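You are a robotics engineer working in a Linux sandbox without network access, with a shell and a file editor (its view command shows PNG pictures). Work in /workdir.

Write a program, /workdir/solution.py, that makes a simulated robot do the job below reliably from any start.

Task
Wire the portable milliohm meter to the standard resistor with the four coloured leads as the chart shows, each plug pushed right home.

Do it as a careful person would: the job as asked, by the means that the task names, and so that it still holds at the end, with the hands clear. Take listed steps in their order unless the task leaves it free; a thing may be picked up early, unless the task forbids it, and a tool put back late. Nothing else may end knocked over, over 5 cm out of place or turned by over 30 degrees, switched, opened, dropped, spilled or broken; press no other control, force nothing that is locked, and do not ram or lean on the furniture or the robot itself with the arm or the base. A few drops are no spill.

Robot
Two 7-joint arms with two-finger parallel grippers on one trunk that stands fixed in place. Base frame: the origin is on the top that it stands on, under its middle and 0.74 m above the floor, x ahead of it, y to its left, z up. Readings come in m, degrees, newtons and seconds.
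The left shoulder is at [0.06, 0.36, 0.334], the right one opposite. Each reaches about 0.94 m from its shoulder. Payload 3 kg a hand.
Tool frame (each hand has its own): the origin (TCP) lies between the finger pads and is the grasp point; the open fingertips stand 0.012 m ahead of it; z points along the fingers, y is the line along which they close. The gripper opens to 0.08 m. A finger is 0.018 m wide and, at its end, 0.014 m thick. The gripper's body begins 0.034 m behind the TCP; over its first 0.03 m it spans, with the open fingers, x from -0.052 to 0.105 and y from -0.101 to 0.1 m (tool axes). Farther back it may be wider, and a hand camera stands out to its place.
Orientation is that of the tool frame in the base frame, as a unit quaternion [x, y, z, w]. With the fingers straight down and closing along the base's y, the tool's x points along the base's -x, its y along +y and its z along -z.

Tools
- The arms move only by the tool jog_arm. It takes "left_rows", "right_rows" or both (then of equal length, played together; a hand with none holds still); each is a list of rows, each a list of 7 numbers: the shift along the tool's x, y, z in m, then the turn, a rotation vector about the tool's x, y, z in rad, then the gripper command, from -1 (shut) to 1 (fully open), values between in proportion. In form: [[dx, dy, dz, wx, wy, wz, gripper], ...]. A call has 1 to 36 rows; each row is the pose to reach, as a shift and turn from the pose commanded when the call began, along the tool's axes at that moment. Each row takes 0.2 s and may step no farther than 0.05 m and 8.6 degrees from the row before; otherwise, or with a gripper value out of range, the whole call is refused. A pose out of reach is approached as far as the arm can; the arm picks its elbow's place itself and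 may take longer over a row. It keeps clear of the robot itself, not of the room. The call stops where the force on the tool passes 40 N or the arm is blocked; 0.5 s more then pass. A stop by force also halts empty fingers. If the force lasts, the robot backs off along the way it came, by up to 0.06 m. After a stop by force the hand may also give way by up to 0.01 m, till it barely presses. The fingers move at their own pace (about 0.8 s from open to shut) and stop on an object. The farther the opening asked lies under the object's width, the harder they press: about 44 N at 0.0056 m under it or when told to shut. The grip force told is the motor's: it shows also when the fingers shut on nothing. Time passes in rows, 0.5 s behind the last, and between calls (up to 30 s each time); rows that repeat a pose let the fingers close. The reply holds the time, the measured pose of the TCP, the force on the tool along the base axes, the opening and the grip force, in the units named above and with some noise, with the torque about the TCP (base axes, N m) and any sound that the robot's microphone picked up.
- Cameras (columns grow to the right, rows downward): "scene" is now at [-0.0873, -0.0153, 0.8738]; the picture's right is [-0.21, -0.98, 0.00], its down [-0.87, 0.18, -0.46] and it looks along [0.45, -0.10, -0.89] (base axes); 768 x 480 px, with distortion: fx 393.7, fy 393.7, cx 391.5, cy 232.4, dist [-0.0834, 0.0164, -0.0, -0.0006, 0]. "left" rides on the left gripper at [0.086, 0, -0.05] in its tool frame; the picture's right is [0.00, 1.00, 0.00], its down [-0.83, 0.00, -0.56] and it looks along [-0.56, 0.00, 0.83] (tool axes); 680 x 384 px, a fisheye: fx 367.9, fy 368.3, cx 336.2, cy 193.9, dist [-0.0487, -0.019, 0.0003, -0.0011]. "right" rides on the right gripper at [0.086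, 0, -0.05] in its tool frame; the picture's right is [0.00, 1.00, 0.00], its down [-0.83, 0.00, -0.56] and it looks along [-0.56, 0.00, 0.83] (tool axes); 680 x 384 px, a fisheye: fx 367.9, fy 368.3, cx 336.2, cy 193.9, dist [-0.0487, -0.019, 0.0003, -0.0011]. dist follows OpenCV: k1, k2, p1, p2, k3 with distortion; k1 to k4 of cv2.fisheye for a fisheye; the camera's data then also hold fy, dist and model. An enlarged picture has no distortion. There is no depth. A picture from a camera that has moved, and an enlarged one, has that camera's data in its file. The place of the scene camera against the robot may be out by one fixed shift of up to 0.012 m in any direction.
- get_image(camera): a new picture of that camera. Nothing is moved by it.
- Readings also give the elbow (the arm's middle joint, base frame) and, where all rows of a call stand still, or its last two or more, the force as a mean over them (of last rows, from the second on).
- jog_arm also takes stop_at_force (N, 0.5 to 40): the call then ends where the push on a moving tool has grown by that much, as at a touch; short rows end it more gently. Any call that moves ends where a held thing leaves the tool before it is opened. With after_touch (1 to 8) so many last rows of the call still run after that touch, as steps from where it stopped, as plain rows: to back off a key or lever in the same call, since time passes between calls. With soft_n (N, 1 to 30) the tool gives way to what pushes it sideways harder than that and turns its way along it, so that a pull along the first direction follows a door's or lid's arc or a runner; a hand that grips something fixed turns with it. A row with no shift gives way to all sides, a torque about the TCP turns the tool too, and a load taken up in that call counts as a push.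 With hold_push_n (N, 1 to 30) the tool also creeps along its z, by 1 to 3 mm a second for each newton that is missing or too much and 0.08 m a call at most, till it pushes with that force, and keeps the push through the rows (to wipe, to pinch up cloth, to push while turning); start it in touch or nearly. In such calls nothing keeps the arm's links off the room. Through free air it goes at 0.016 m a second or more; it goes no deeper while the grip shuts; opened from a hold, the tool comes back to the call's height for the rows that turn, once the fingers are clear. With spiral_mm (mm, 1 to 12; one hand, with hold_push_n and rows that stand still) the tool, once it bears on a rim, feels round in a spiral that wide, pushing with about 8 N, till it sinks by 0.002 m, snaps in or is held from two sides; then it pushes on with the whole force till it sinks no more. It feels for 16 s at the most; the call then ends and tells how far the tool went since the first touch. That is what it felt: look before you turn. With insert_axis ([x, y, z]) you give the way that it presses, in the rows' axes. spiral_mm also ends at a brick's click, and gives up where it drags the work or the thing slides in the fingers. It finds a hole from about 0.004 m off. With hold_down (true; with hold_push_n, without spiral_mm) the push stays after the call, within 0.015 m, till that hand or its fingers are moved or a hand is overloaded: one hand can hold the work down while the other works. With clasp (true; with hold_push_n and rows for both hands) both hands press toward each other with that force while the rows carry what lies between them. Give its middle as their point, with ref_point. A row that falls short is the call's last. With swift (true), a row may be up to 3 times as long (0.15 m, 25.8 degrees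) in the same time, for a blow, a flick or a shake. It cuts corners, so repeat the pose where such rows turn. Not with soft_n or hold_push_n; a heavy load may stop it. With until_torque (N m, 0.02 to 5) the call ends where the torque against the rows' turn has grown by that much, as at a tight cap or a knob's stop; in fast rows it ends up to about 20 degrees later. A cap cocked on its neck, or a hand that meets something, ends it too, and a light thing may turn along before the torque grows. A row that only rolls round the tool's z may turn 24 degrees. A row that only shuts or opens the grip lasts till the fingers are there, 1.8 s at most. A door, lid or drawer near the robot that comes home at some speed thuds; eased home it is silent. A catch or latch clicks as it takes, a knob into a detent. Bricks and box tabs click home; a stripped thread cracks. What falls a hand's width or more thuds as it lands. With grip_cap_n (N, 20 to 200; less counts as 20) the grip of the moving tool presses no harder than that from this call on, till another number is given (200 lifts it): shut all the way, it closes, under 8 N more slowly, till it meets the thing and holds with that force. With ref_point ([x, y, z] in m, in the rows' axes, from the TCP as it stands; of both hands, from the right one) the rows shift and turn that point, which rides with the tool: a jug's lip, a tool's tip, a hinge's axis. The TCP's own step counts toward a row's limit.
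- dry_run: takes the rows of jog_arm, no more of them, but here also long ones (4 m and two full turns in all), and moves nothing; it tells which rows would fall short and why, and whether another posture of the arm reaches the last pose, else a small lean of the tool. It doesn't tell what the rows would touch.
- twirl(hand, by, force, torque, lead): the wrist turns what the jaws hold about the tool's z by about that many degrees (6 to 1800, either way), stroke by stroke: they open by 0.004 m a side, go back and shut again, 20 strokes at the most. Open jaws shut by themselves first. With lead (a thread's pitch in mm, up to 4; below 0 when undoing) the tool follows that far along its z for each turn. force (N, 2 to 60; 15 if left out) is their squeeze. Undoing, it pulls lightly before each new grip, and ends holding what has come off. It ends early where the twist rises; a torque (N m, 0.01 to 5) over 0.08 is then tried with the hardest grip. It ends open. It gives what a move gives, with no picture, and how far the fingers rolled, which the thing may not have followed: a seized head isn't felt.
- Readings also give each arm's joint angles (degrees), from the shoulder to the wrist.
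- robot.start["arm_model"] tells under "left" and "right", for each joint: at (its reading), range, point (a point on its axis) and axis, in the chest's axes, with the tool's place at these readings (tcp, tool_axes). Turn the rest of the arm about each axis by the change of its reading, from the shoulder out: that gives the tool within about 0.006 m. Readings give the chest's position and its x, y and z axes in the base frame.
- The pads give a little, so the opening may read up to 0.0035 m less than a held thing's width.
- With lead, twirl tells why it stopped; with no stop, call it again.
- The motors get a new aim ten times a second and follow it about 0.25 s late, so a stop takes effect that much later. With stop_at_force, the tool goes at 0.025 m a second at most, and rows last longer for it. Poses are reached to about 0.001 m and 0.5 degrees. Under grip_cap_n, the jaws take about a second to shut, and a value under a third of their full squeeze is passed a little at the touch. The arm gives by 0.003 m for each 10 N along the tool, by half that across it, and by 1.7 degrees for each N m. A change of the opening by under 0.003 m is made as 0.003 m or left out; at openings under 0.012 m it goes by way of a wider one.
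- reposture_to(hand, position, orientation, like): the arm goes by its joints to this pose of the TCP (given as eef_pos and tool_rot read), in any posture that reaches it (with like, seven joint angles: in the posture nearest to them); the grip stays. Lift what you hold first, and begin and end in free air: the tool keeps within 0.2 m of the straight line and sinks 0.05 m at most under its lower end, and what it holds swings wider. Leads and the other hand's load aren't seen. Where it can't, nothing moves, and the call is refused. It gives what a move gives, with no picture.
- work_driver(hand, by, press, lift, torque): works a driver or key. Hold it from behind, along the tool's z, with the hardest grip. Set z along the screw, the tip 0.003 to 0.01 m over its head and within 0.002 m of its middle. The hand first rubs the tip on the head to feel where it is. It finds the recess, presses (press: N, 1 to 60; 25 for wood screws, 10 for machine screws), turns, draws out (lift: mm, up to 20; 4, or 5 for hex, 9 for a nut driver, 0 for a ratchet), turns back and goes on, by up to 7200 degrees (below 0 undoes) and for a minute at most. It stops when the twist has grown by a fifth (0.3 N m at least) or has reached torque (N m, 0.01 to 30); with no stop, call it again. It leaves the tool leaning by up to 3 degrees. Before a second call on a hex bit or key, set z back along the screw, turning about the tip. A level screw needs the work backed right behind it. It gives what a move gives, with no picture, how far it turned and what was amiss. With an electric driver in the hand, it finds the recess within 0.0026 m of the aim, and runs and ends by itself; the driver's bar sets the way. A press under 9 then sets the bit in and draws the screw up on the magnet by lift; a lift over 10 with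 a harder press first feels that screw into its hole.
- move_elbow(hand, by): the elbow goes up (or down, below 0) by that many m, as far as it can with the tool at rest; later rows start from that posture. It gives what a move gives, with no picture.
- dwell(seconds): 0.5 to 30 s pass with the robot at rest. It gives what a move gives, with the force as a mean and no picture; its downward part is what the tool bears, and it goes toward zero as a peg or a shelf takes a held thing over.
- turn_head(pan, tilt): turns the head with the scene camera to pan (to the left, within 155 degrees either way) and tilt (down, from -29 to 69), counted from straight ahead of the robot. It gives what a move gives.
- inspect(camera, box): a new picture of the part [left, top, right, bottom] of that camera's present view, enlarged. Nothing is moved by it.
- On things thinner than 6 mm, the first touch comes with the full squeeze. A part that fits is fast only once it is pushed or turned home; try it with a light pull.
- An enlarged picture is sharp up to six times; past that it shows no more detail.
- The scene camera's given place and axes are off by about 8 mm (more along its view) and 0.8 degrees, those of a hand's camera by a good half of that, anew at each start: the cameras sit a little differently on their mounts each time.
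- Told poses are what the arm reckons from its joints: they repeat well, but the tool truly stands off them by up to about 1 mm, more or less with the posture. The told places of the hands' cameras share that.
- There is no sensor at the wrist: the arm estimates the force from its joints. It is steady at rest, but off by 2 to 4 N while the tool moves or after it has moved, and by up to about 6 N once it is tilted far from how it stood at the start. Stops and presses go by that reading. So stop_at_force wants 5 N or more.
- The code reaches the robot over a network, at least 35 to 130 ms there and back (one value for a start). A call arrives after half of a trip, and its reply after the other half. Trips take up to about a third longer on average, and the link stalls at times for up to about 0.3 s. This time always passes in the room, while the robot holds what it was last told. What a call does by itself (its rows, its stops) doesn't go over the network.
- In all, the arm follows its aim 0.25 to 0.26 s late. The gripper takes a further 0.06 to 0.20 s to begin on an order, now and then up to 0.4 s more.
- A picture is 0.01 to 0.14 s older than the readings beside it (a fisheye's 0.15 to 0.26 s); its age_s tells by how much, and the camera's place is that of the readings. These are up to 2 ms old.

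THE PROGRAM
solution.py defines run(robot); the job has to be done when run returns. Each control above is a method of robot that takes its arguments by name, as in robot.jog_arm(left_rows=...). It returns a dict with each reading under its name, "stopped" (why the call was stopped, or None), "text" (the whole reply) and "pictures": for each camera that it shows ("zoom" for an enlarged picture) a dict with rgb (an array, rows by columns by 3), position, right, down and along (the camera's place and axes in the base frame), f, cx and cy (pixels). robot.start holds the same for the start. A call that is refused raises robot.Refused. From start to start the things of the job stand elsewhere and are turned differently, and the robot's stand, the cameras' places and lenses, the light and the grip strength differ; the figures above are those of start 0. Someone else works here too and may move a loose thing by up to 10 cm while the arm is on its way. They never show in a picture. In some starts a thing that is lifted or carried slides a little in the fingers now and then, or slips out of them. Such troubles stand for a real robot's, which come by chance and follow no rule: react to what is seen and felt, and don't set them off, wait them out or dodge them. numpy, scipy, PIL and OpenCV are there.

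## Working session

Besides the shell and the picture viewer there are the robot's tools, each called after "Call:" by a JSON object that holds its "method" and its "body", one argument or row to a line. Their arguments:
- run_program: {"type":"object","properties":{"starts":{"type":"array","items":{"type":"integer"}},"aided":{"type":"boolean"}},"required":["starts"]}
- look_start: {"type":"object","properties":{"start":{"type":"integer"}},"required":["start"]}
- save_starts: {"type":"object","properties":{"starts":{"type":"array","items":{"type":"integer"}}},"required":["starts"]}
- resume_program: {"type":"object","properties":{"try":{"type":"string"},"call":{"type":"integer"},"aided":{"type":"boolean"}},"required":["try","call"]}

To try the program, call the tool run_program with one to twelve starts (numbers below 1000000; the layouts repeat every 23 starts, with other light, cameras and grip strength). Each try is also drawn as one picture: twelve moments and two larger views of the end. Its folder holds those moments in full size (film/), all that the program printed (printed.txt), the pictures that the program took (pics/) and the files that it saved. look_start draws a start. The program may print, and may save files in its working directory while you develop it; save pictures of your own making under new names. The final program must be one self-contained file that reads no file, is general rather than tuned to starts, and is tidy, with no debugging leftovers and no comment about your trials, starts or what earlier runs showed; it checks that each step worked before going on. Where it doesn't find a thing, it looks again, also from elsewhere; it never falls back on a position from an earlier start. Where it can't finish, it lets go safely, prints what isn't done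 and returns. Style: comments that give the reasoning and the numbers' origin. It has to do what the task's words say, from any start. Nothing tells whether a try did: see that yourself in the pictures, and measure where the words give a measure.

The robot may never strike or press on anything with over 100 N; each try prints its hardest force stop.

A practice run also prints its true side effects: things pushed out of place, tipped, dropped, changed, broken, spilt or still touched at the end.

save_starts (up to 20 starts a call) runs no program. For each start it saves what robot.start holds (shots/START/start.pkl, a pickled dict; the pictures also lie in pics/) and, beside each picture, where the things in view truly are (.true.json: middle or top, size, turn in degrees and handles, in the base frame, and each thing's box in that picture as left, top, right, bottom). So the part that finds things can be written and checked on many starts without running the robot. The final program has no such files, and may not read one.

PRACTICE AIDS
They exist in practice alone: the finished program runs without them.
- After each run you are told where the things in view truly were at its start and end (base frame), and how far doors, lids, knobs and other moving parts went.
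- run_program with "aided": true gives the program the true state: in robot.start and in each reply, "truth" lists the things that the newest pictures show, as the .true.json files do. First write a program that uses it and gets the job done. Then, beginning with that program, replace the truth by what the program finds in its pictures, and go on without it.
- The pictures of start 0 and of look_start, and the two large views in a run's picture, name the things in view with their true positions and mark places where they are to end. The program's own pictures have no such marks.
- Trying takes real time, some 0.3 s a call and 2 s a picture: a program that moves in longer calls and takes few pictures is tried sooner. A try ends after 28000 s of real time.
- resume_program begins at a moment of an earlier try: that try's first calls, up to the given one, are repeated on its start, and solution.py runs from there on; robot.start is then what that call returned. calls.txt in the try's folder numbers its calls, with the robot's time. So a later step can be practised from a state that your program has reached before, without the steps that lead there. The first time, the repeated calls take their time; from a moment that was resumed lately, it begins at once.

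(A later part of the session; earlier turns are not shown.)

Call:
{"method": "run_program", "body": {
  "starts": [0,1,3,6,8,9,13,17],
  "aided": true
}}

```text
start 0: the program ran to its end; ended at 154 s after 153 calls; force stops 0; side effects: none; picture: runs/009_start0/film.png
truly, at the start (base frame, m): yellow test lead middle [0.48, 0.479, 0.003]; yellow banana plug middle [0.392, 0.461, 0.006], turned -111.0 degrees; yellow banana plug middle [0.378, 0.423, 0.006], turned -111.0 degrees; red test lead middle [0.447, 0.361, 0.003]; red banana plug middle [0.299, 0.368, 0.006], turned -96.0 degrees; red banana plug middle [0.295, 0.328, 0.006], turned -96.0 degrees; black test lead middle [0.298, -0.448, 0.003]; black banana plug middle [0.143, -0.44, 0.006], turned -86.0 degrees; black banana plug middle [0.146, -0.48, 0.006], turned -86.0 degrees; green test lead middle [0.267, -0.596, 0.003]; green banana plug middle [0.131, -0.523, 0.006], turned -111.0 degrees; green banana plug middle [0.116, -0.56, 0.006], turned -111.0 degrees; wiring chart middle [0.639, 0.0, 0.133], turned -90.0 degrees; portable milliohm meter middle [0.317, 0.05, 0.04], turned -90.0 degrees; notebook middle [0.635, 0.405, 0.007], turned 2.0 degrees; four-wire kit board middle [0.372, -0.04, 0.006], turned -90.0 degrees
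truly, at the end (base frame, m): yellow test lead middle [0.224, 0.103, 0.06]; yellow banana plug middle [0.273, 0.071, 0.103], turned -30.0 degrees; yellow banana plug middle [0.282, 0.072, 0.075], turned 89.0 degrees; red test lead middle [0.27, 0.151, 0.075]; red banana plug middle [0.288, 0.347, 0.006], turned 158.0 degrees; red banana plug middle [0.282, 0.117, 0.075], turned 91.0 degrees; black test lead middle [0.29, -0.495, 0.004]; black banana plug middle [0.144, -0.439, 0.006], turned -97.0 degrees; black banana plug middle [0.133, -0.502, 0.006], turned -96.0 degrees; green test lead middle [0.25, -0.532, 0.004]; green banana plug middle [0.094, -0.51, 0.008], turned 84.0 degrees; green banana plug middle [0.112, -0.585, 0.006], turned 116.0 degrees; notebook middle [0.635, 0.405, 0.007], turned 2.0 degrees; portable milliohm meter middle [0.317, 0.05, 0.04], turned -90.0 degrees

start 1: the program ran to its end; ended at 94 s after 74 calls; force stops 0; side effects: none; picture: runs/009_start1/film.png
truly, at the start (base frame, m): yellow test lead middle [0.439, 0.466, 0.009]; yellow banana plug middle [0.286, 0.465, 0.006], turned -83.0 degrees; yellow banana plug middle [0.291, 0.426, 0.006], turned -83.0 degrees; red test lead middle [0.399, 0.436, 0.003]; red banana plug middle [0.262, 0.364, 0.006], turned -55.0 degrees; red banana plug middle [0.285, 0.332, 0.006], turned -55.0 degrees; black test lead middle [0.314, -0.483, 0.003]; green test lead middle [0.391, -0.608, 0.003]; green banana plug middle [0.252, -0.539, 0.006], turned -109.0 degrees; green banana plug middle [0.239, -0.577, 0.006], turned -109.0 degrees; wiring chart middle [0.592, -0.003, 0.133], turned -89.0 degrees; notebook middle [0.585, 0.405, 0.007], turned 2.0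 degrees; tumble drum middle [0.9, -0.371, 0.231], turned to 0.0 degrees (shut 0.0, open 360.0); standard resistor middle [0.267, -0.16, 0.04], turned -90.0 degrees
truly, at the end (base frame, m): yellow test lead middle [0.198, 0.204, 0.049]; yellow banana plug middle [0.299, 0.41, 0.007], turned 73.0 degrees; yellow banana plug middle [0.232, 0.072, 0.075], turned 90.0 degrees; red test lead middle [0.399, 0.434, 0.003]; red banana plug middle [0.26, 0.363, 0.006], turned -61.0 degrees; red banana plug middle [0.285, 0.332, 0.006], turned -55.0 degrees; black test lead middle [0.314, -0.483, 0.003]; black banana plug middle [0.172, -0.421, 0.006], turned -106.0 degrees; black banana plug middle [0.161, -0.459, 0.006], turned -107.0 degrees; green test lead middle [0.299, -0.45, 0.006]; green banana plug middle [0.202, -0.569, 0.01], turned 138.0 degrees; green banana plug middle [0.251, -0.593, 0.006], turned 163.0 degrees; standard resistor middle [0.267, -0.16, 0.04], turned -90.0 degrees; notebook middle [0.585, 0.405, 0.007], turned 2.0 degrees; portable milliohm meter middle [0.267, 0.05, 0.04], turned -90.0 degrees; four-wire kit board middle [0.322, -0.04, 0.006], turned -90.0 degrees
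truly, parts that move: tumble drum turns from 0 (shut) to 360 (open) degrees: 0 at the start, 0 to 0 on the way, 0 at the end

start 3: the program ran to its end; ended at 226 s after 164 calls; force stops 0; side effects: none; picture: runs/009_start3/film.png
truly, at the start (base frame, m): yellow test lead middle [0.453, 0.578, -0.002]; yellow banana plug middle [0.312, 0.514, 0.006], turned -58.0 degrees; yellow banana plug middle [0.334, 0.48, 0.006], turned -58.0 degrees; red test lead middle [0.43, 0.37, 0.003]; red banana plug middle [0.276, 0.389, 0.006], turned -90.0 degrees; red banana plug middle [0.276, 0.349, 0.006], turned -90.0 degrees; black test lead middle [0.333, -0.477, 0.003]; black banana plug middle [0.185, -0.43, 0.006], turned -100.0 degrees; black banana plug middle [0.178, -0.469, 0.006], turned -100.0 degrees; green test lead middle [0.457, -0.553, 0.003]; green banana plug middle [0.303, -0.544, 0.006], turned -86.0 degrees; green banana plug middle [0.306, -0.584, 0.006], turned -86.0 degrees; wiring chart middle [0.639, 0.0, 0.133], turned -90.0 degrees; notebook middle [0.635, 0.405, 0.007], turned 2.0 degrees; standard resistor middle [0.317, -0.16, 0.04], turned -90.0 degrees; portable milliohm meter middle [0.317, 0.05, 0.04], turned -90.0 degrees
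truly, at the end (base frame, m): yellow test lead middle [0.202, 0.162, 0.046]; yellow banana plug middle [0.281, 0.343, 0.008], turned -106.0 degrees; yellow banana plug middle [0.282, 0.072, 0.075], turned 87.0 degrees; red test lead middle [0.25, 0.175, 0.074]; red banana plug middle [0.245, 0.377, 0.006], turned -168.0 degrees; red banana plug middle [0.282, 0.117, 0.078], turned 87.0 degrees; black test lead middle [0.307, -0.366, 0.004]; black banana plug middle [0.174, -0.437, 0.006], turned -53.0 degrees; black banana plug middle [0.184, -0.466, 0.006], turned -53.0 degrees; green test lead middle [0.221, -0.155, 0.028]; green banana plug middle [0.305, 0.011, 0.074], turned 75.0 degrees; green banana plug middle [0.32, -0.371, 0.009], turned -155.0 degrees; standard resistor middle [0.317, -0.16, 0.04], turned -90.0 degrees; notebook middle [0.635, 0.405, 0.007], turned 2.0 degrees; portable milliohm meter middle [0.317, 0.05, 0.04], turned -90.0 degrees; four-wire kit board middle [0.372, -0.04, 0.006], turned -90.0 degrees

start 6: the program ran to its end; ended at 216 s after 178 calls; force stops 0; side effects: none; picture: runs/009_start6/film.png
truly, at the start (base frame, m): yellow test lead middle [0.471, 0.398, 0.003]; yellow banana plug middle [0.353, 0.441, 0.006], turned -116.0 degrees; yellow banana plug middle [0.335, 0.405, 0.006], turned -116.0 degrees; red test lead middle [0.349, 0.325, 0.003]; red banana plug middle [0.193, 0.334, 0.006], turned -67.0 degrees; red banana plug middle [0.209, 0.297, 0.006], turned -67.0 degrees; black test lead middle [0.377, -0.518, 0.003]; black banana plug middle [0.233, -0.461, 0.006], turned -104.0 degrees; black banana plug middle [0.223, -0.5, 0.006], turned -104.0 degrees; green test lead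 middle [0.536, -0.583, 0.003]; green banana plug middle [0.382, -0.57, 0.006], turned -89.0 degrees; green banana plug middle [0.384, -0.61, 0.006], turned -87.0 degrees; wiring chart middle [0.639, -0.05, 0.133], turned -90.0 degrees; standard resistor middle [0.317, -0.21, 0.04], turned -90.0 degrees; notebook middle [0.635, 0.355, 0.007], turned 2.0 degrees; four-wire kit board middle [0.372, -0.09, 0.006], turned -90.0 degrees
truly, at the end (base frame, m): yellow test lead middle [0.278, 0.135, 0.043]; yellow banana plug middle [0.388, 0.33, 0.006], turned 14.0 degrees; yellow banana plug middle [0.282, 0.022, 0.075], turned 90.0 degrees; red test lead middle [0.206, 0.147, 0.039]; red banana plug middle [0.194, 0.337, 0.006], turned -153.0 degrees; red banana plug middle [0.282, 0.067, 0.075], turned 90.0 degrees; black test lead middle [0.235, -0.329, 0.046]; black banana plug middle [0.347, -0.25, 0.075], turned 89.0 degrees; black banana plug middle [0.202, -0.532, 0.006], turned -29.0 degrees; green test lead middle [0.245, -0.343, 0.046]; green banana plug middle [0.289, -0.25, 0.077], turned 91.0 degrees; green banana plug middle [0.4, -0.46, 0.006], turned 8.0 degrees; notebook middle [0.635, 0.355, 0.007], turned 2.0 degrees; standard resistor middle [0.317, -0.21, 0.04], turned -90.0 degrees; portable milliohm meter middle [0.317, 0.0, 0.04], turned -90.0 degrees

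start 8: the program ran to its end; ended at 56 s after 40 calls; force stops 0; side effects: none; picture: runs/009_start8/film.png
truly, at the start (base frame, m): yellow test lead middle [0.322, 0.322, 0.003]; yellow banana plug middle [0.211, 0.43, 0.006], turned -127.0 degrees; yellow banana plug middle [0.187, 0.397, 0.006], turned -127.0 degrees; red test lead middle [0.451, 0.402, 0.003]; red banana plug middle [0.307, 0.416, 0.006], turned -96.0 degrees; red banana plug middle [0.303, 0.376, 0.006], turned -96.0 degrees; black test lead middle [0.427, -0.391, 0.003]; black banana plug middle [0.274, -0.416, 0.006], turned -73.0 degrees; black banana plug middle [0.285, -0.454, 0.006], turned -73.0 degrees; green test lead middle [0.382, -0.478, 0.003]; wiring chart middle [0.639, -0.02, 0.133], turned -90.0 degrees; notebook middle [0.635, 0.405, 0.007], turned 2.0 degrees; tumble drum middle [0.95, -0.371, 0.231], turned to 0.0 degrees (shut 0.0, open 360.0); standard resistor middle [0.317, -0.16, 0.04], turned -90.0 degrees; drum hatch middle [0.948, -0.251, 0.06], turned to 0.0 degrees (shut 0.0, open 110.0); portable milliohm meter middle [0.317, 0.05, 0.04], turned -90.0 degrees
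truly, at the end (base frame, m): yellow test lead middle [0.333, 0.334, 0.006]; yellow banana plug middle [0.214, 0.427, 0.007], turned -115.0 degrees; yellow banana plug middle [0.187, 0.396, 0.006], turned -122.0 degrees; red test lead middle [0.451, 0.402, 0.003]; red banana plug middle [0.307, 0.416, 0.006], turned -96.0 degrees; red banana plug middle [0.303, 0.374, 0.006], turned -94.0 degrees; black test lead middle [0.427, -0.391, 0.003]; black banana plug middle [0.274, -0.416, 0.006], turned -73.0 degrees; black banana plug middle [0.285, -0.454, 0.006], turned -73.0 degrees; green test lead middle [0.382, -0.478, 0.003]; green banana plug middle [0.235, -0.525, 0.006], turned -65.0 degrees; green banana plug middle [0.252, -0.561, 0.006], turned -65.0 degrees; portable milliohm meter middle [0.317, 0.05, 0.04], turned -90.0 degrees; notebook middle [0.635, 0.405, 0.007], turned 2.0 degrees
truly, parts that move: tumble drum turns from 0 (shut) to 360 (open) degrees: 0 at the start, 0 to 0 on the way, 0 at the end; drum hatch turns from 0 (shut) to 110 (open) degrees: 0 at the start, 0 to 0 on the way, 0 at the end

start 9: the program ran to its end; ended at 59 s after 38 calls; force stops 0; side effects: none; picture: runs/009_start9/film.png
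truly, at the start (base frame, m): yellow test lead middle [0.332, 0.351, 0.004]; yellow banana plug middle [0.2, 0.428, 0.006], turned -110.0 degrees; yellow banana plug middle [0.18, 0.393, 0.006], turned -113.0 degrees; red test lead middle [0.371, 0.338, 0.004]; red banana plug middle [0.216, 0.341, 0.006], turned -87.0 degrees; red banana plug middle [0.221, 0.299, 0.006], turned -85.0 degrees; black test lead middle [0.467, -0.553, 0.003]; black banana plug middle [0.328, -0.484, 0.006], turned -109.0 degrees; black banana plug middle [0.315, -0.522, 0.006], turned -109.0 degrees; green test lead middle [0.361, -0.445, 0.005]; green banana plug middle [0.216, -0.494, 0.006], turned -62.0 degrees; green banana plug middle [0.235, -0.529, 0.006], turned -62.0 degrees; wiring chart middle [0.639, -0.05, 0.133], turned -90.0 degrees; standard resistor middle [0.317, -0.21, 0.04], turned -90.0 degrees; notebook middle [0.635, 0.355, 0.007], turned 2.0 degrees; portable milliohm meter middle [0.317, 0.0, 0.04], turned -90.0 degrees
truly, at the end (base frame, m): yellow test lead middle [0.321, 0.364, 0.004]; yellow banana plug middle [0.201, 0.445, 0.006], turned -111.0 degrees; yellow banana plug middle [0.177, 0.436, 0.006], turned -123.0 degrees; red test lead middle [0.372, 0.33, 0.004]; red banana plug middle [0.217, 0.336, 0.006], turned -94.0 degrees; red banana plug middle [0.222, 0.299, 0.006], turned -86.0 degrees; black test lead middle [0.467, -0.553, 0.003]; black banana plug middle [0.328, -0.484, 0.006], turned -109.0 degrees; black banana plug middle [0.315, -0.522, 0.006], turned -109.0 degrees; green test lead middle [0.361, -0.445, 0.005]; green banana plug middle [0.216, -0.494, 0.006], turned -62.0 degrees; green banana plug middle [0.235, -0.529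, 0.006], turned -62.0 degrees; portable milliohm meter middle [0.317, 0.0, 0.04], turned -90.0 degrees; standard resistor middle [0.317, -0.21, 0.04], turned -90.0 degrees; notebook middle [0.635, 0.355, 0.007], turned 2.0 degrees

start 13: the program ran to its end; ended at 55 s after 40 calls; force stops 0; side effects: none; picture: runs/009_start13/film.png
truly, at the start (base frame, m): yellow test lead middle [0.324, 0.391, 0.003]; yellow banana plug middle [0.186, 0.436, 0.006], turned -117.0 degrees; yellow banana plug middle [0.168, 0.401, 0.006], turned -117.0 degrees; red test lead middle [0.45, 0.352, 0.003]; red banana plug middle [0.315, 0.364, 0.006], turned -112.0 degrees; red banana plug middle [0.3, 0.326, 0.006], turned -112.0 degrees; black test lead middle [0.492, -0.541, 0.003]; black banana plug middle [0.372, -0.436, 0.006], turned -125.0 degrees; black banana plug middle [0.357, -0.474, 0.006], turned -120.0 degrees; green test lead middle [0.463, -0.564, 0.004]; green banana plug middle [0.315, -0.516, 0.006], turned -102.0 degrees; green banana plug middle [0.309, -0.555, 0.006], turned -102.0 degrees; wiring chart middle [0.642, 0.058, 0.133], turned -89.0 degrees; notebook middle [0.635, 0.405, 0.007], turned 2.0 degrees; standard resistor middle [0.317, -0.16, 0.04], turned -90.0 degrees; portable milliohm meter middle [0.317, 0.05, 0.04], turned -90.0 degrees
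truly, at the end (base frame, m): yellow test lead middle [0.321, 0.4, 0.003]; yellow banana plug middle [0.177, 0.439, 0.006], turned -113.0 degrees; yellow banana plug middle [0.168, 0.401, 0.006], turned -117.0 degrees; red test lead middle [0.45, 0.352, 0.003]; red banana plug middle [0.315, 0.364, 0.006], turned -112.0 degrees; red banana plug middle [0.3, 0.326, 0.006], turned -112.0 degrees; black test lead middle [0.492, -0.541, 0.003]; black banana plug middle [0.372, -0.436, 0.006], turned -125.0 degrees; black banana plug middle [0.357, -0.474, 0.006], turned -120.0 degrees; green test lead middle [0.463, -0.564, 0.004]; green banana plug middle [0.315, -0.516, 0.006], turned -102.0 degrees; green banana plug middle [0.309, -0.555, 0.006], turned -102.0 degrees; portable milliohm meter middle [0.317, 0.05, 0.04], turned -90.0 degrees; notebook middle [0.635, 0.405, 0.007], turned 2.0 degrees

start 17: the program ran to its end; ended at 261 s after 186 calls; force stops 0; side effects: none; picture: runs/009_start17/film.png
truly, at the start (base frame, m): yellow test lead middle [0.446, 0.401, 0.003]; yellow banana plug middle [0.326, 0.5, 0.006], turned -122.0 degrees; yellow banana plug middle [0.305, 0.466, 0.006], turned -122.0 degrees; red test lead middle [0.366, 0.349, 0.003]; red banana plug middle [0.227, 0.418, 0.006], turned -109.0 degrees; red banana plug middle [0.214, 0.38, 0.006], turned -109.0 degrees; black test lead middle [0.358, -0.407, 0.003]; black banana plug middle [0.203, -0.414, 0.006], turned -80.0 degrees; black banana plug middle [0.21, -0.453, 0.006], turned -80.0 degrees; green test lead middle [0.503, -0.494, 0.003]; green banana plug middle [0.365, -0.564, 0.006], turned -56.0 degrees; green banana plug middle [0.387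, -0.597, 0.006], turned -56.0 degrees; notebook middle [0.635, 0.405, 0.007], turned 2.0 degrees; wiring chart middle [0.639, 0.0, 0.133], turned -90.0 degrees; tumble drum middle [0.95, -0.371, 0.231], turned to 0.0 degrees (shut 0.0, open 360.0); standard resistor middle [0.317, -0.16, 0.04], turned -90.0 degrees
truly, at the end (base frame, m): yellow test lead middle [0.382, -0.022, 0.056]; yellow banana plug middle [0.286, -0.063, 0.072], turned -18.0 degrees; yellow banana plug middle [0.25, 0.045, 0.074], turned -176.0 degrees; red test lead middle [0.187, 0.183, 0.047]; red banana plug middle [0.235, 0.374, 0.006], turned -175.0 degrees; red banana plug middle [0.282, 0.118, 0.075], turned 90.0 degrees; black test lead middle [0.232, -0.274, 0.047]; black banana plug middle [0.347, -0.2, 0.075], turned 90.0 degrees; black banana plug middle [0.199, -0.478, 0.006], turned -25.0 degrees; green test lead middle [0.209, -0.215, 0.045]; green banana plug middle [0.289, -0.2, 0.075], turned 90.0 degrees; green banana plug middle [0.302, -0.362, 0.006], turned 31.0 degrees; notebook middle [0.635, 0.405, 0.007], turned 2.0 degrees; portable milliohm meter middle [0.317, 0.05, 0.04], turned -90.0 degrees
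truly, parts that move: tumble drum turns from 0 (shut) to 360 (open) degrees: 0 at the start, 0 to 0 on the way, 0 at the end
```

```bash
cd /workdir; for s in 0 1 3 6 8 9 13 17; do echo "######## $s"; grep -v '^#[0-9]* \(get_image\|inspect\)' runs/009_start$s/printed.txt | grep -E '=====|SETBACK|SKIP|NOT |HELD|INHAND|ERR|LEFT|WALL|MOVED|Error|SOCKET|Setback|snap' | cut -c1-200; done
```

```text
######## 0
===== yellow U+
HELD 0.0109 [0.0215 0.     0.0399] 42.08950016935969
INHAND shut [ 6.1 -0.6 22.8] -110.0 90 [-21.   47.9]
INHAND held [ 5.9 -0.8 23.3] 91.0 42 [-179.9   -0.2]
SOCKET [0.2818 0.0716 0.0684] [array([-1.0265, -1.4281,  0.    ])]
INHAND over [ 5.4 -1.1 23. ] 90.0 1 [-179.9  -42.1]
ERR [-0.7369  1.8316  0.6   ] 1
LEFT 15.506830861657342
LEFT 5.606830861657336
#46 jog_arm t=64.6 w=111(6.4) left 8 {'hold_push_n': 30} [0.2941, 0.0712, 0.0962] F [-3.6, 2.9, 29.7] w 0.0109 q [32, 17, 8, 138, 27, 64, -161] ['heard: snap']
LEFT 0.2068308616573339
===== yellow P1
NOT REACHED [0.3645 0.3564 0.0105] [   0.3555    0.347     0.0209 -134.       48.    ]
NOT REACHED [0.3645 0.3564 0.0105] [   0.3555    0.347     0.0209 -134.       48.    ]
SKIP yellow P1
===== green P2
HELD 0.0109 [0.0211 0.     0.0403] 41.773645970031474
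INHAND shut [ 5.8 -0.5 23.1] -111.0 90 [-21.   48.2]
SETBACK the right arm fell short of its goal
===== green U-
NOT REACHED [ 0.086  -0.5123  0.0074] [   0.0731   -0.5112    0.0179 -185.       48.    ]
NOT REACHED [ 0.086  -0.5123  0.0074] [   0.0731   -0.5112    0.0179 -185.       48.    ]
NOT REACHED [ 0.1048 -0.5885  0.006 ] [   0.0931   -0.5942    0.0164 -154.       48.    ]
NOT REACHED [ 0.1048 -0.5885  0.006 ] [   0.0931   -0.5942    0.0164 -154.       48.    ]
SKIP green U-
===== red I+
HELD 0.0109 [0.022  0.     0.0396] 42.16869866863311
INHAND shut [ 5.9 -0.1 21.8] -95.0 90 [-5.9 47.8]
INHAND held [ 5.3 -1.2 21.9] 91.0 42 [-180.    -0.3]
SOCKET [0.2816 0.1166 0.0684] [array([ 0.6764, -0.6047,  0.    ])]
INHAND over [ 5.5 -0.8 22.1] 91.0 1 [-180.2  -42.1]
ERR [-1.2592  1.0086  0.6   ] 1
LEFT 8.205720385031423
#104 jog_arm t=114.9 w=244(8.6) left 8 {'hold_push_n': 30} [0.293, 0.1164, 0.0951] F [-3.3, 5.4, 27.8] w 0.0109 q [38, 13, -3, 143, 27, 64, -165] ['heard: snap']
LEFT -0.9942796149685768
===== red C1
NOT REACHED [0.285  0.3396 0.006 ] [   0.2801    0.3275    0.0164 -112.       48.    ]
NOT REACHED [0.285  0.3396 0.006 ] [   0.2801    0.3275    0.0164 -112.       48.    ]
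SKIP red C1
===== black C2
NOT REACHED [ 0.151  -0.4394  0.006 ] [ 0.1639 -0.4385  0.0164  4.     48.    ]
NOT REACHED [ 0.151  -0.4394  0.006 ] [ 0.1639 -0.4385  0.0164  4.     48.    ]
HELD 0.0109 [0.0219 0.     0.0398] 42.04088185479134
INHAND shut [ 6.5  0.  22.7] -86.0 90 [ 4.1 48. ]
SETBACK the right arm fell short of its goal
===== black I-
NOT REACHED [ 0.152  -0.4391  0.006 ] [ 0.165  -0.4394  0.0164 -1.     48.    ]
NOT REACHED [ 0.152  -0.4391  0.006 ] [ 0.165  -0.4394  0.0164 -1.     48.    ]
HELD 0.0109 [0.0204 0.     0.0411] 41.94722836418595
INHAND shut [ 5.   0.2 24. ] -89.0 90 [ 2.  48.1]
SETBACK the right arm fell short of its goal
WALL 310 SIM 154.3
######## 1
===== yellow U+
HELD 0.0112 [0.0216 0.     0.0396] 42.11497934868444
INHAND shut [ 6.1  0.4 22.4] -83.0 90 [ 7.2 47.9]
INHAND held [ 5.7 -0.5 21.8] 91.0 43 [-179.7    0.2]
SOCKET [0.2327 0.0728 0.0684] [array([-0.1915, -0.8582,  0.    ])]
INHAND over [ 5.9  0.3 22.5] 90.0 1 [-180.1  -42.1]
ERR [-0.5137  0.0941 -0.4   ] 1
LEFT 15.161141047352778
LEFT 4.961141047352776
#46 jog_arm t=67.6 w=112(4.9) left 8 {'hold_push_n': 30} [0.2439, 0.0719, 0.0957] F [-2.2, 4.0, 28.8] w 0.0112 q [14, 14, 30, 146, 26, 58, -156] ['heard: snap']
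LEFT -0.13885895264723058
===== yellow P1
NOT REACHED [0.2914 0.4123 0.0078] [   0.279     0.4161    0.0183 -197.       48.    ]
NOT REACHED [0.2914 0.4123 0.0078] [   0.279     0.4161    0.0183 -197.       48.    ]
SKIP yellow P1
===== green P2
HELD 0.011 [0.0221 0.     0.0398] 41.8638820623313
INHAND shut [ 6.7  0.2 22.6] -109.0 90 [-19.1  48.1]
SETBACK the right arm fell short of its goal
    raise Setback(f"the {self.side} arm fell short of its goal")
<run_path>.Setback: the right arm fell short of its goal
    print('SETBACK',e); a.grip(0.03); p=a.pose(); p[2]=0.28; a.move(p)
    raise Setback(f"the {self.side} arm fell short of its goal")
<run_path>.Setback: the right arm fell short of its goal
WALL 150 SIM 93.7
######## 3
===== yellow U+
HELD 0.0112 [0.0211 0.     0.0399] 41.737657809885725
INHAND shut [ 5.8  0.1 22.7] -58.0 90 [31.9 48.3]
INHAND held [ 5.7  0.2 23.7] 91.0 42 [-180.     0.1]
SOCKET [0.282  0.0719 0.0684] [array([ 0.183 , -0.6885,  0.    ])]
INHAND over [ 5.8 -0.5 23. ] 91.0 1 [-180.2  -41.7]
ERR [-0.1565  0.7415 -0.4   ] 1
LEFT 15.413283071568113
#45 jog_arm t=73.7 w=118(22.7) left 2 {'hold_push_n': 12, 'spiral_mm': 5} [0.2936, 0.0721, 0.0962] F [2.2, 0.6, 3.2] w 0.0112 q [37, 16, 3, 138, 27, 64, -162] ['the left tool went since the first touc
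LEFT 0.41328307156811295
LEFT 0.31328307156812396
===== yellow P1
NOT REACHED [0.3007 0.4208 0.008 ] [  0.2903   0.4286   0.0184 143.      48.    ]
NOT REACHED [0.3007 0.4208 0.008 ] [  0.2903   0.4286   0.0184 143.      48.    ]
SKIP yellow P1
===== green P2
HELD 0.0112 [0.0205 0.     0.0397] 41.94634215324469
INHAND shut [ 5.2 -0.5 22.6] -85.0 90 [ 3.9 48.1]
SETBACK the right arm stopped in row 5 (right hand): the held thing left the tool; the commanded pose is now the measured one
===== green U-
HELD 0.0112 [0.0213 0.     0.0402] 41.74704425902654
INHAND shut [ 6.   0.3 23.1] -83.0 90 [ 6.7 48.3]
INHAND held [ 7.2  0.2 22.5] 90.0 46 [180.5  -0. ]
SOCKET [0.2826 0.0277 0.0684] [array([-0.6198, -0.4056,  0.    ])]
INHAND over [ 8.   0.3 21.7] 90.0 8 [179.7 -41.8]
ERR [ 2.0237 -0.3443 -0.4   ] 8
LEFT 16.28766665412179
LEFT 14.387666654121793
===== red I+
HELD 0.0112 [0.0195 0.     0.0416] 41.84196168592708
INHAND shut [ 6.8 -1.6 27.4] -87.0 90 [-0.3 48.2]
INHAND held [ 6.6 -1.7 27.2] 91.0 42 [-179.7    0.1]
SOCKET [0.2819 0.1169 0.0684] [array([ 0.2432, -0.0961,  0.    ])]
INHAND over [ 7.1 -1.5 27.2] 88.0 4 [-180.5  -41.5]
ERR [-0.1075  1.1492 -3.4   ] 4
LEFT 19.89797231378726
LEFT 9.297972313787263
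LEFT 5.99797231378725
===== red C1
HELD 0.0112 [0.0216 0.     0.0394] 41.84200322843771
INHAND shut [ 6.2 -0.2 22.2] -173.0 90 [-81.9  48.2]
SETBACK the left arm fell short of its goal
===== black C2
HELD 0.0112 [0.0179 0.     0.043 ] 41.94286339497035
INHAND shut [ 2.8 -0.5 26.2] -62.0 90 [27.7 48.1]
SETBACK the right arm fell short of its goal
    raise Setback(f"the {self.side} arm fell short of its goal")
<run_path>.Setback: the right arm fell short of its goal
    print('SETBACK',e); a.grip(0.03); p=a.pose(); p[2]=0.28; a.move(p)
    raise Setback(f"the {self.side} arm fell short of its goal")
<run_path>.Setback: the right arm fell short of its goal
WALL 448 SIM 226.2
######## 6
===== yellow U+
HELD 0.011 [0.0216 0.     0.0393] 42.03226060396242
INHAND shut [ 6.2 -0.3 22.2] -116.0 90 [-25.9  48. ]
INHAND held [ 6.4  0.1 22. ] 91.0 42 [-179.7    0.2]
SOCKET [0.282  0.0225 0.0684] [array([-0.1918, -0.5233,  0.    ])]
INHAND over [ 5.5 -0.  22.1] 91.0 1 [-179.9  -41.7]
ERR [-0.8032  0.0681  0.6   ] 1
LEFT 8.834576147052964
#45 jog_arm t=67.8 w=103(5.5) left 8 {'hold_push_n': 30} [0.2925, 0.0223, 0.0953] F [-3.6, 4.9, 31.7] w 0.011 q [23, 21, 21, 133, 24, 62, -153] ['heard: snap']
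LEFT -0.36542385294703605
===== yellow P1
NOT REACHED [0.3419 0.3581 0.0063] [   0.3352    0.347     0.0167 -121.       48.    ]
NOT REACHED [0.3419 0.3581 0.0063] [   0.3352    0.347     0.0167 -121.       48.    ]
SKIP yellow P1
===== green P2
HELD 0.011 [0.0212 0.     0.0418] 42.35511938417997
INHAND shut [ 5.7  0.  24.8] -89.0 90 [ 1.1 47.6]
INHAND held [ 5.   0.1 24.1] 89.0 42 [180.   -0.1]
SOCKET [ 0.2905 -0.2492  0.0684] [array([-0.798 ,  0.9656,  0.    ])]
INHAND over [ 5.7  1.1 24.3] 89.0 1 [180.1 -42.3]
ERR [ 0.33   -0.7571  0.6   ] 1
LEFT 10.09641081835426
LEFT 1.296410818354257
===== green U-
HELD 0.0 [0.0137 0.     0.0465] 41.83129726496017
INHAND shut [-1.6 -0.1 29.4] -139.0 90 [83.8 48.2]
INHAND held [ 28.8 226.9 164.9] 90.0 2 [180.2   0.1]
SOCKET [ 0.2827 -0.0215  0.0684] [array([-0.004 ,  0.0109,  0.    ])]
INHAND over [ 18.8 228.2  41.1] 90.0 2 [179.7 -41.6]
ERR [   6.3296 -228.5601  -22.4   ] 2
SETBACK lost
===== red I+
HELD 0.011 [0.0218 0.     0.04  ] 41.595800945898915
INHAND shut [ 7.1  0.3 23.5] -67.0 90 [22.7 48.4]
INHAND held [ 6.1 -0.5 23.7] 91.0 42 [-180.2    0.1]
SOCKET [0.2822 0.0675 0.0684] [array([-0.9488, -0.1993,  0.    ])]
INHAND over [ 6.8 -0.2 22.3] 91.0 1 [-180.   -41.7]
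ERR [-1.2237 -0.2555 -0.4   ] 1
LEFT 5.723224077506278
#131 jog_arm t=165.0 w=287(5.5) left 8 {'hold_push_n': 30} [0.2925, 0.0668, 0.0966] F [-3.0, 6.2, 27.3] w 0.011 q [4, 20, 36, 139, 18, 60, -152] ['heard: snap']
LEFT 0.22322407750628714
===== red C1
NOT REACHED [0.1976 0.3299 0.006 ] [  0.2035   0.3183   0.0164 -63.      48.    ]
NOT REACHED [0.1976 0.3299 0.006 ] [  0.2035   0.3183   0.0164 -63.      48.    ]
SKIP red C1
===== black C2
HELD 0.011 [0.0215 0.     0.0402] 41.8998366357544
INHAND shut [ 6.2 -0.3 23.1] -104.0 90 [-14.3  48.1]
INHAND held [ 5.3  0.1 22.9] 89.0 42 [180.1   0.2]
SOCKET [ 0.3485 -0.249   0.0684] [array([-0.5542, -0.0182,  0.    ])]
INHAND over [ 6.   1.2 22. ] 89.0 1 [179.9 -42.1]
ERR [ 0.0866 -0.9755  0.6   ] 1
LEFT 13.906975953167269
LEFT 3.7069759531672686
#166 jog_arm t=205.0 w=391(6.7) right 8 {'hold_push_n': 30} [0.3587, -0.2494, 0.0955] F [-6.4, -3.1, 30.1] w 0.011 q [119, -46, -109, 140, -30, 74, -138] ['heard: snap']
LEFT -0.7930240468327354
===== black I-
NOT REACHED [ 0.2059 -0.525   0.006 ] [ 0.2122 -0.5136  0.0164 61.     48.    ]
NOT REACHED [ 0.2059 -0.525   0.006 ] [ 0.2122 -0.5136  0.0164 61.     48.    ]
SKIP black I-
WALL 417 SIM 215.9
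######## 8
===== yellow U+
NOT REACHED [0.1934 0.3922 0.006 ] [  0.2038   0.3844   0.0164 -37.      48.    ]
NOT REACHED [0.1934 0.3922 0.006 ] [  0.2038   0.3844   0.0164 -37.      48.    ]
HELD 0.0113 [0.0213 0.     0.039 ] 42.12212736560343
INHAND shut [ 5.8 -0.1 22. ] -126.0 90 [-37.   47.9]
SETBACK the left arm fell short of its goal
    raise Setback(f"the {self.side} arm fell short of its goal")
<run_path>.Setback: the left arm fell short of its goal
    print('SETBACK',e); a.grip(0.03); p=a.pose(); p[2]=0.28; a.move(p)
    raise Setback(f"the {self.side} arm fell short of its goal")
<run_path>.Setback: the left arm fell short of its goal
WALL 73 SIM 56.5
######## 9
===== yellow U+
HELD 0.0112 [0.0217 0.     0.0393] 42.08003027335456
INHAND shut [ 6.3  0.4 22.2] -113.0 90 [-23.   47.9]
SETBACK the left arm fell short of its goal
    raise Setback(f"the {self.side} arm fell short of its goal")
<run_path>.Setback: the left arm fell short of its goal
    print('SETBACK',e); a.grip(0.03); p=a.pose(); p[2]=0.28; a.move(p)
    raise Setback(f"the {self.side} arm fell short of its goal")
<run_path>.Setback: the left arm fell short of its goal
WALL 77 SIM 58.6
######## 13
===== yellow U+
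NOT REACHED [0.1751 0.3974 0.006 ] [  0.1867   0.3915   0.0164 -27.      48.    ]
NOT REACHED [0.1751 0.3974 0.006 ] [  0.1867   0.3915   0.0164 -27.      48.    ]
HELD 0.0109 [0.0218 0.     0.0393] 41.93043825134108
INHAND shut [ 6.5 -0.1 22.2] -117.0 90 [-26.8  48.1]
SETBACK the left arm fell short of its goal
    raise Setback(f"the {self.side} arm fell short of its goal")
<run_path>.Setback: the left arm fell short of its goal
    print('SETBACK',e); a.grip(0.03); p=a.pose(); p[2]=0.28; a.move(p)
    raise Setback(f"the {self.side} arm fell short of its goal")
<run_path>.Setback: the left arm fell short of its goal
WALL 67 SIM 54.9
######## 17
===== yellow U+
HELD 0.0109 [0.0216 0.     0.0403] 41.90947021910194
INHAND shut [ 6.6  0.4 23.6] -122.0 90 [-32.2  48.1]
INHAND held [ 9.4 -0.5 22.2] 90.0 50 [-180.1    0.3]
SOCKET [0.2821 0.0728 0.0684] [array([ 1.3216, -0.833 ,  0.    ])]
INHAND over [ 8.4 -0.1 22.5] 90.0 8 [-179.9  -41.9]
ERR [ 1.5825  0.0313 -1.4   ] 8
LEFT 17.068090606782953
LEFT 16.26809060678294
===== yellow P1
HELD 0.0024 [0.0216 0.     0.0398] 42.10057445797492
INHAND shut [ 6.  -0.5 22.6] 146.0 90 [75.  47.9]
INHAND held [ 5.9 -0.4 22.7] 0.0 137 [-179.8    0.3]
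SOCKET [ 0.2888 -0.1205  0.0684] []
INHAND over [ 4.7  0.1 24.1] 1.0 175 [-180.3  -42.5]
ERR [-1.7653 -1.4612  4.6   ] 175
LEFT 30.76103436342445
LEFT 30.26103436342445
===== green P2
HELD 0.0109 [0.0211 0.     0.0394] 41.889460694369774
INHAND shut [ 5.8  0.3 22.3] -56.0 90 [34.  48.1]
INHAND held [ 6.2 -0.5 22.6] 90.0 42 [180.2   0.3]
SOCKET [ 0.2883 -0.1988  0.0684] [array([-0.411 ,  1.5942,  0.    ])]
INHAND over [ 7.5  0.  22.1] 90.0 4 [179.9 -41.9]
ERR [ 0.1034  0.1603 -0.4   ] 4
LEFT 16.560507411928146
LEFT 6.460507411928148
#104 jog_arm t=163.8 w=359(6.6) right 8 {'hold_push_n': 30} [0.2987, -0.2, 0.0954] F [0.0, -5.0, 32.2] w 0.0109 q [123, -42, -107, 148, -24, 66, -134] ['heard: snap']
LEFT -0.03949258807185718
===== green U-
NOT REACHED [ 0.3391 -0.431   0.006 ] [  0.3328  -0.4196   0.0164 119.      48.    ]
NOT REACHED [ 0.3391 -0.431   0.006 ] [  0.3328  -0.4196   0.0164 119.      48.    ]
SKIP green U-
===== red I+
HELD 0.0109 [0.0222 0.     0.0398] 41.75931483043733
INHAND shut [ 6.8  0.4 22.7] -109.0 90 [-18.9  48.2]
INHAND held [ 6.4 -0.2 22.9] 91.0 42 [-179.5    0.3]
SOCKET [0.2822 0.1178 0.0684] [array([ 1.4443, -0.091 ,  0.    ])]
INHAND over [ 8.2 -0.1 21.8] 90.0 4 [-180.3  -41.8]
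ERR [ 1.3514  0.2895 -0.4   ] 4
LEFT 16.124396270705915
LEFT 6.1243962707059065
#139 jog_arm t=203.3 w=445(6.9) left 8 {'hold_push_n': 30} [0.2913, 0.1177, 0.096] F [-3.3, -0.9, 29.1] w 0.0109 q [-27, 26, 59, 144, 3, 59, -146] ['heard: snap']
LEFT -0.47560372929408845
===== red C1
NOT REACHED [0.2356 0.366  0.006 ] [  0.2365   0.3531   0.0164 -86.      48.    ]
NOT REACHED [0.2356 0.366  0.006 ] [  0.2365   0.3531   0.0164 -86.      48.    ]
SKIP red C1
===== black C2
HELD 0.0109 [0.0219 0.     0.0401] 42.00227093081556
INHAND shut [ 6.5 -0.  23. ] -79.0 90 [10.4 48. ]
INHAND held [ 7.  -0.1 22.4] 89.0 42 [180.   -0.1]
SOCKET [ 0.3463 -0.1994  0.0684] [array([-0.058 ,  1.3196,  0.    ])]
INHAND over [ 6.6  0.2 22.9] 89.0 1 [179.6 -41.9]
ERR [-0.246   0.0722  0.6   ] 1
LEFT 13.843109910084209
LEFT 3.7431099100842107
#174 jog_arm t=251.1 w=549(4.8) right 8 {'hold_push_n': 30} [0.358, -0.1988, 0.0962] F [-1.5, -7.4, 28.0] w 0.0109 q [-62, 80, 79, 135, -50, 92, -113] ['heard: snap']
LEFT -0.25689008991579276
===== black I-
NOT REACHED [ 0.2024 -0.4707  0.006 ] [ 0.2079 -0.459   0.0164 65.     48.    ]
NOT REACHED [ 0.2024 -0.4707  0.006 ] [ 0.2079 -0.459   0.0164 65.     48.    ]
SKIP black I-
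WALL 561 SIM 261.1
```

```bash
cd /workdir && tail -40 runs/009_start8/printed.txt | cut -c1-420;  tail -32 runs/009_start9/printed.txt | head -14| cut -c1-420
```

```text
#29 dry_run t=41.7 w=44(0.1) every row is in reach
#30 jog_arm t=45.1 w=46(2.5) left 9  [0.2743, 0.3823, 0.0976] F [-0.1, -0.9, -1.9] w 0.03 q [-35, 4, 43, 160, -26, 64, -6] 
#31 inspect t=45.1 w=47(0.9) x031_left_yellow0_side
#32 jog_arm t=46.9 w=49(1.3) left 2  [0.2289, 0.4165, 0.0662] F [0.2, -1.6, -1.8] w 0.03 q [-38, 7, 37, 167, -37, 56, -1] 
#33 inspect t=46.9 w=50(1.1) x033_left_yellow0_pre
      T yellow banana plug [0.211, 0.43, 0.006] -127.0 90 [0.0, 0.012]
      T yellow banana plug [0.187, 0.397, 0.006] -127.0 90 [0.0, 0.012]
#34 jog_arm t=48.2 w=51(1.1) left 1  [0.2282, 0.4173, 0.0343] F [-0.1, 0.2, -0.9] w 0.0239 q [-39, 18, 34, 164, -48, 56, 7] 
#35 jog_arm t=49.5 w=53(1.8) left 4 {'stop_at_force': 8} [0.2272, 0.4179, 0.0164] F [0.5, -0.3, -1.3] w 0.0239 q [-37, 23, 31, 162, -53, 55, 12] 
#36 jog_arm t=50.7 w=56(3.3) left 2  [0.2272, 0.4179, 0.0164] F [0.5, -0.1, -1.3] w 0.0113 q [-37, 23, 31, 162, -53, 55, 12] 
HELD 0.0113 [0.0213 0.     0.039 ] 42.12212736560343
#37 inspect t=50.7 w=57(0.9) x037_left_yellow0_shut
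INHAND shut [ 5.8 -0.1 22. ] -126.0 90 [-37.   47.9]
#38 jog_arm t=54.4 w=70(13.0) left 13  [0.2488, 0.4013, 0.1781] F [0.1, -0.8, -1.8] w 0.0113 q [50, -66, -61, 174, -56, 93, 6] ["left hand out of reach, approached as far as the arm can: row 6 (row 6: the arm would meet the robot's body; short by 0.028 m and 6.0 degrees)"]
SETBACK the left arm fell short of its goal
#39 jog_arm t=55.7 w=73(3.0) left 2  [0.2489, 0.4013, 0.1781] F [0.2, -0.7, -1.6] w 0.0302 q [50, -66, -61, 174, -56, 93, 6] ['heard: thud']
#40 jog_arm t=56.5 w=73(0.6) left 3  [0.2489, 0.4013, 0.1781] F [0.0, -0.7, -1.5] w 0.0302 q [50, -66, -61, 174, -56, 93, 6] ["left hand out of reach, approached as far as the arm can: row 1 (row 1: the arm would meet the robot's body; short by 0.034 m and 0.0 degrees)"]
Traceback (most recent call last):
  File "solution.py", line 641, in run
    a.move(shifted(g,[0,0,0.05]),up,stage)
    ~~~~~~^^^^^^^^^^^^^^^^^^^^^^^^^^^^^^^^
  File "solution.py", line 520, in move
    raise Setback(f"the {self.side} arm fell short of its goal")
<run_path>.Setback: the left arm fell short of its goal

During handling of the above exception, another exception occurred:

Traceback (most recent call last):
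  File "solution.py", line 739, in run
    _run(SPY)
    ~~~~^^^^^
  File "solution.py", line 680, in run
    print('SETBACK',e); a.grip(0.03); p=a.pose(); p[2]=0.28; a.move(p)
                                                             ~~~~~~^^^
  File "solution.py", line 520, in move
    raise Setback(f"the {self.side} arm fell short of its goal")
<run_path>.Setback: the left arm fell short of its goal

WALL 73 SIM 56.5
                                                                                                                                                                                                                                                                                                                                                                                                                                    
#33 jog_arm t=51.1 w=54(2.4) left 4 {'stop_at_force': 8} [0.199, 0.3845, 0.0164] F [-1.4, 0.6, 0.6] w 0.0241 q [-35, 22, 30, 165, -39, 51, 15] 
#34 jog_arm t=52.4 w=58(3.6) left 2  [0.1989, 0.3845, 0.0162] F [-1.4, 0.5, 0.5] w 0.0112 q [-35, 22, 30, 165, -40, 51, 15] 
HELD 0.0112 [0.0217 0.     0.0393] 42.08003027335456
#35 inspect t=52.4 w=59(1.3) x035_left_yellow0_shut
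INHAND shut [ 6.3  0.4 22.2] -113.0 90 [-23.   47.9]
#36 jog_arm t=56.3 w=73(14.0) left 14  [0.2123, 0.3796, 0.1286] F [0.3, -0.1, -1.4] w 0.0112 q [59, -50, -73, 174, -52, 84, 22] ["left hand out of reach, approached as far as the arm can: row 4 (row 4: the arm would meet the robot's body; short by 0.008 m and 2.0 degrees)"]
SETBACK the left arm fell short of its goal
#37 jog_arm t=57.7 w=76(3.2) left 2  [0.2125, 0.3796, 0.1286] F [0.3, 0.1, -0.9] w 0.0302 q [59, -50, -73, 174, -52, 84, 22] ['heard: thud']
#38 jog_arm t=58.6 w=77(0.7) left 4  [0.2126, 0.3797, 0.1296] F [1.7, 0.5, -1.2] w 0.0302 q [59, -51, -72, 174, -52, 84, 22] ["left hand out of reach, approached as far as the arm can: row 1 (row 1: the arm would meet the robot's body; short by 0.037 m and 0.0 degrees)"]
Traceback (most recent call last):
  File "solution.py", line 641, in run
    a.move(shifted(g,[0,0,0.05]),up,stage)
    ~~~~~~^^^^^^^^^^^^^^^^^^^^^^^^^^^^^^^^
  File "solution.py", line 520, in move
```

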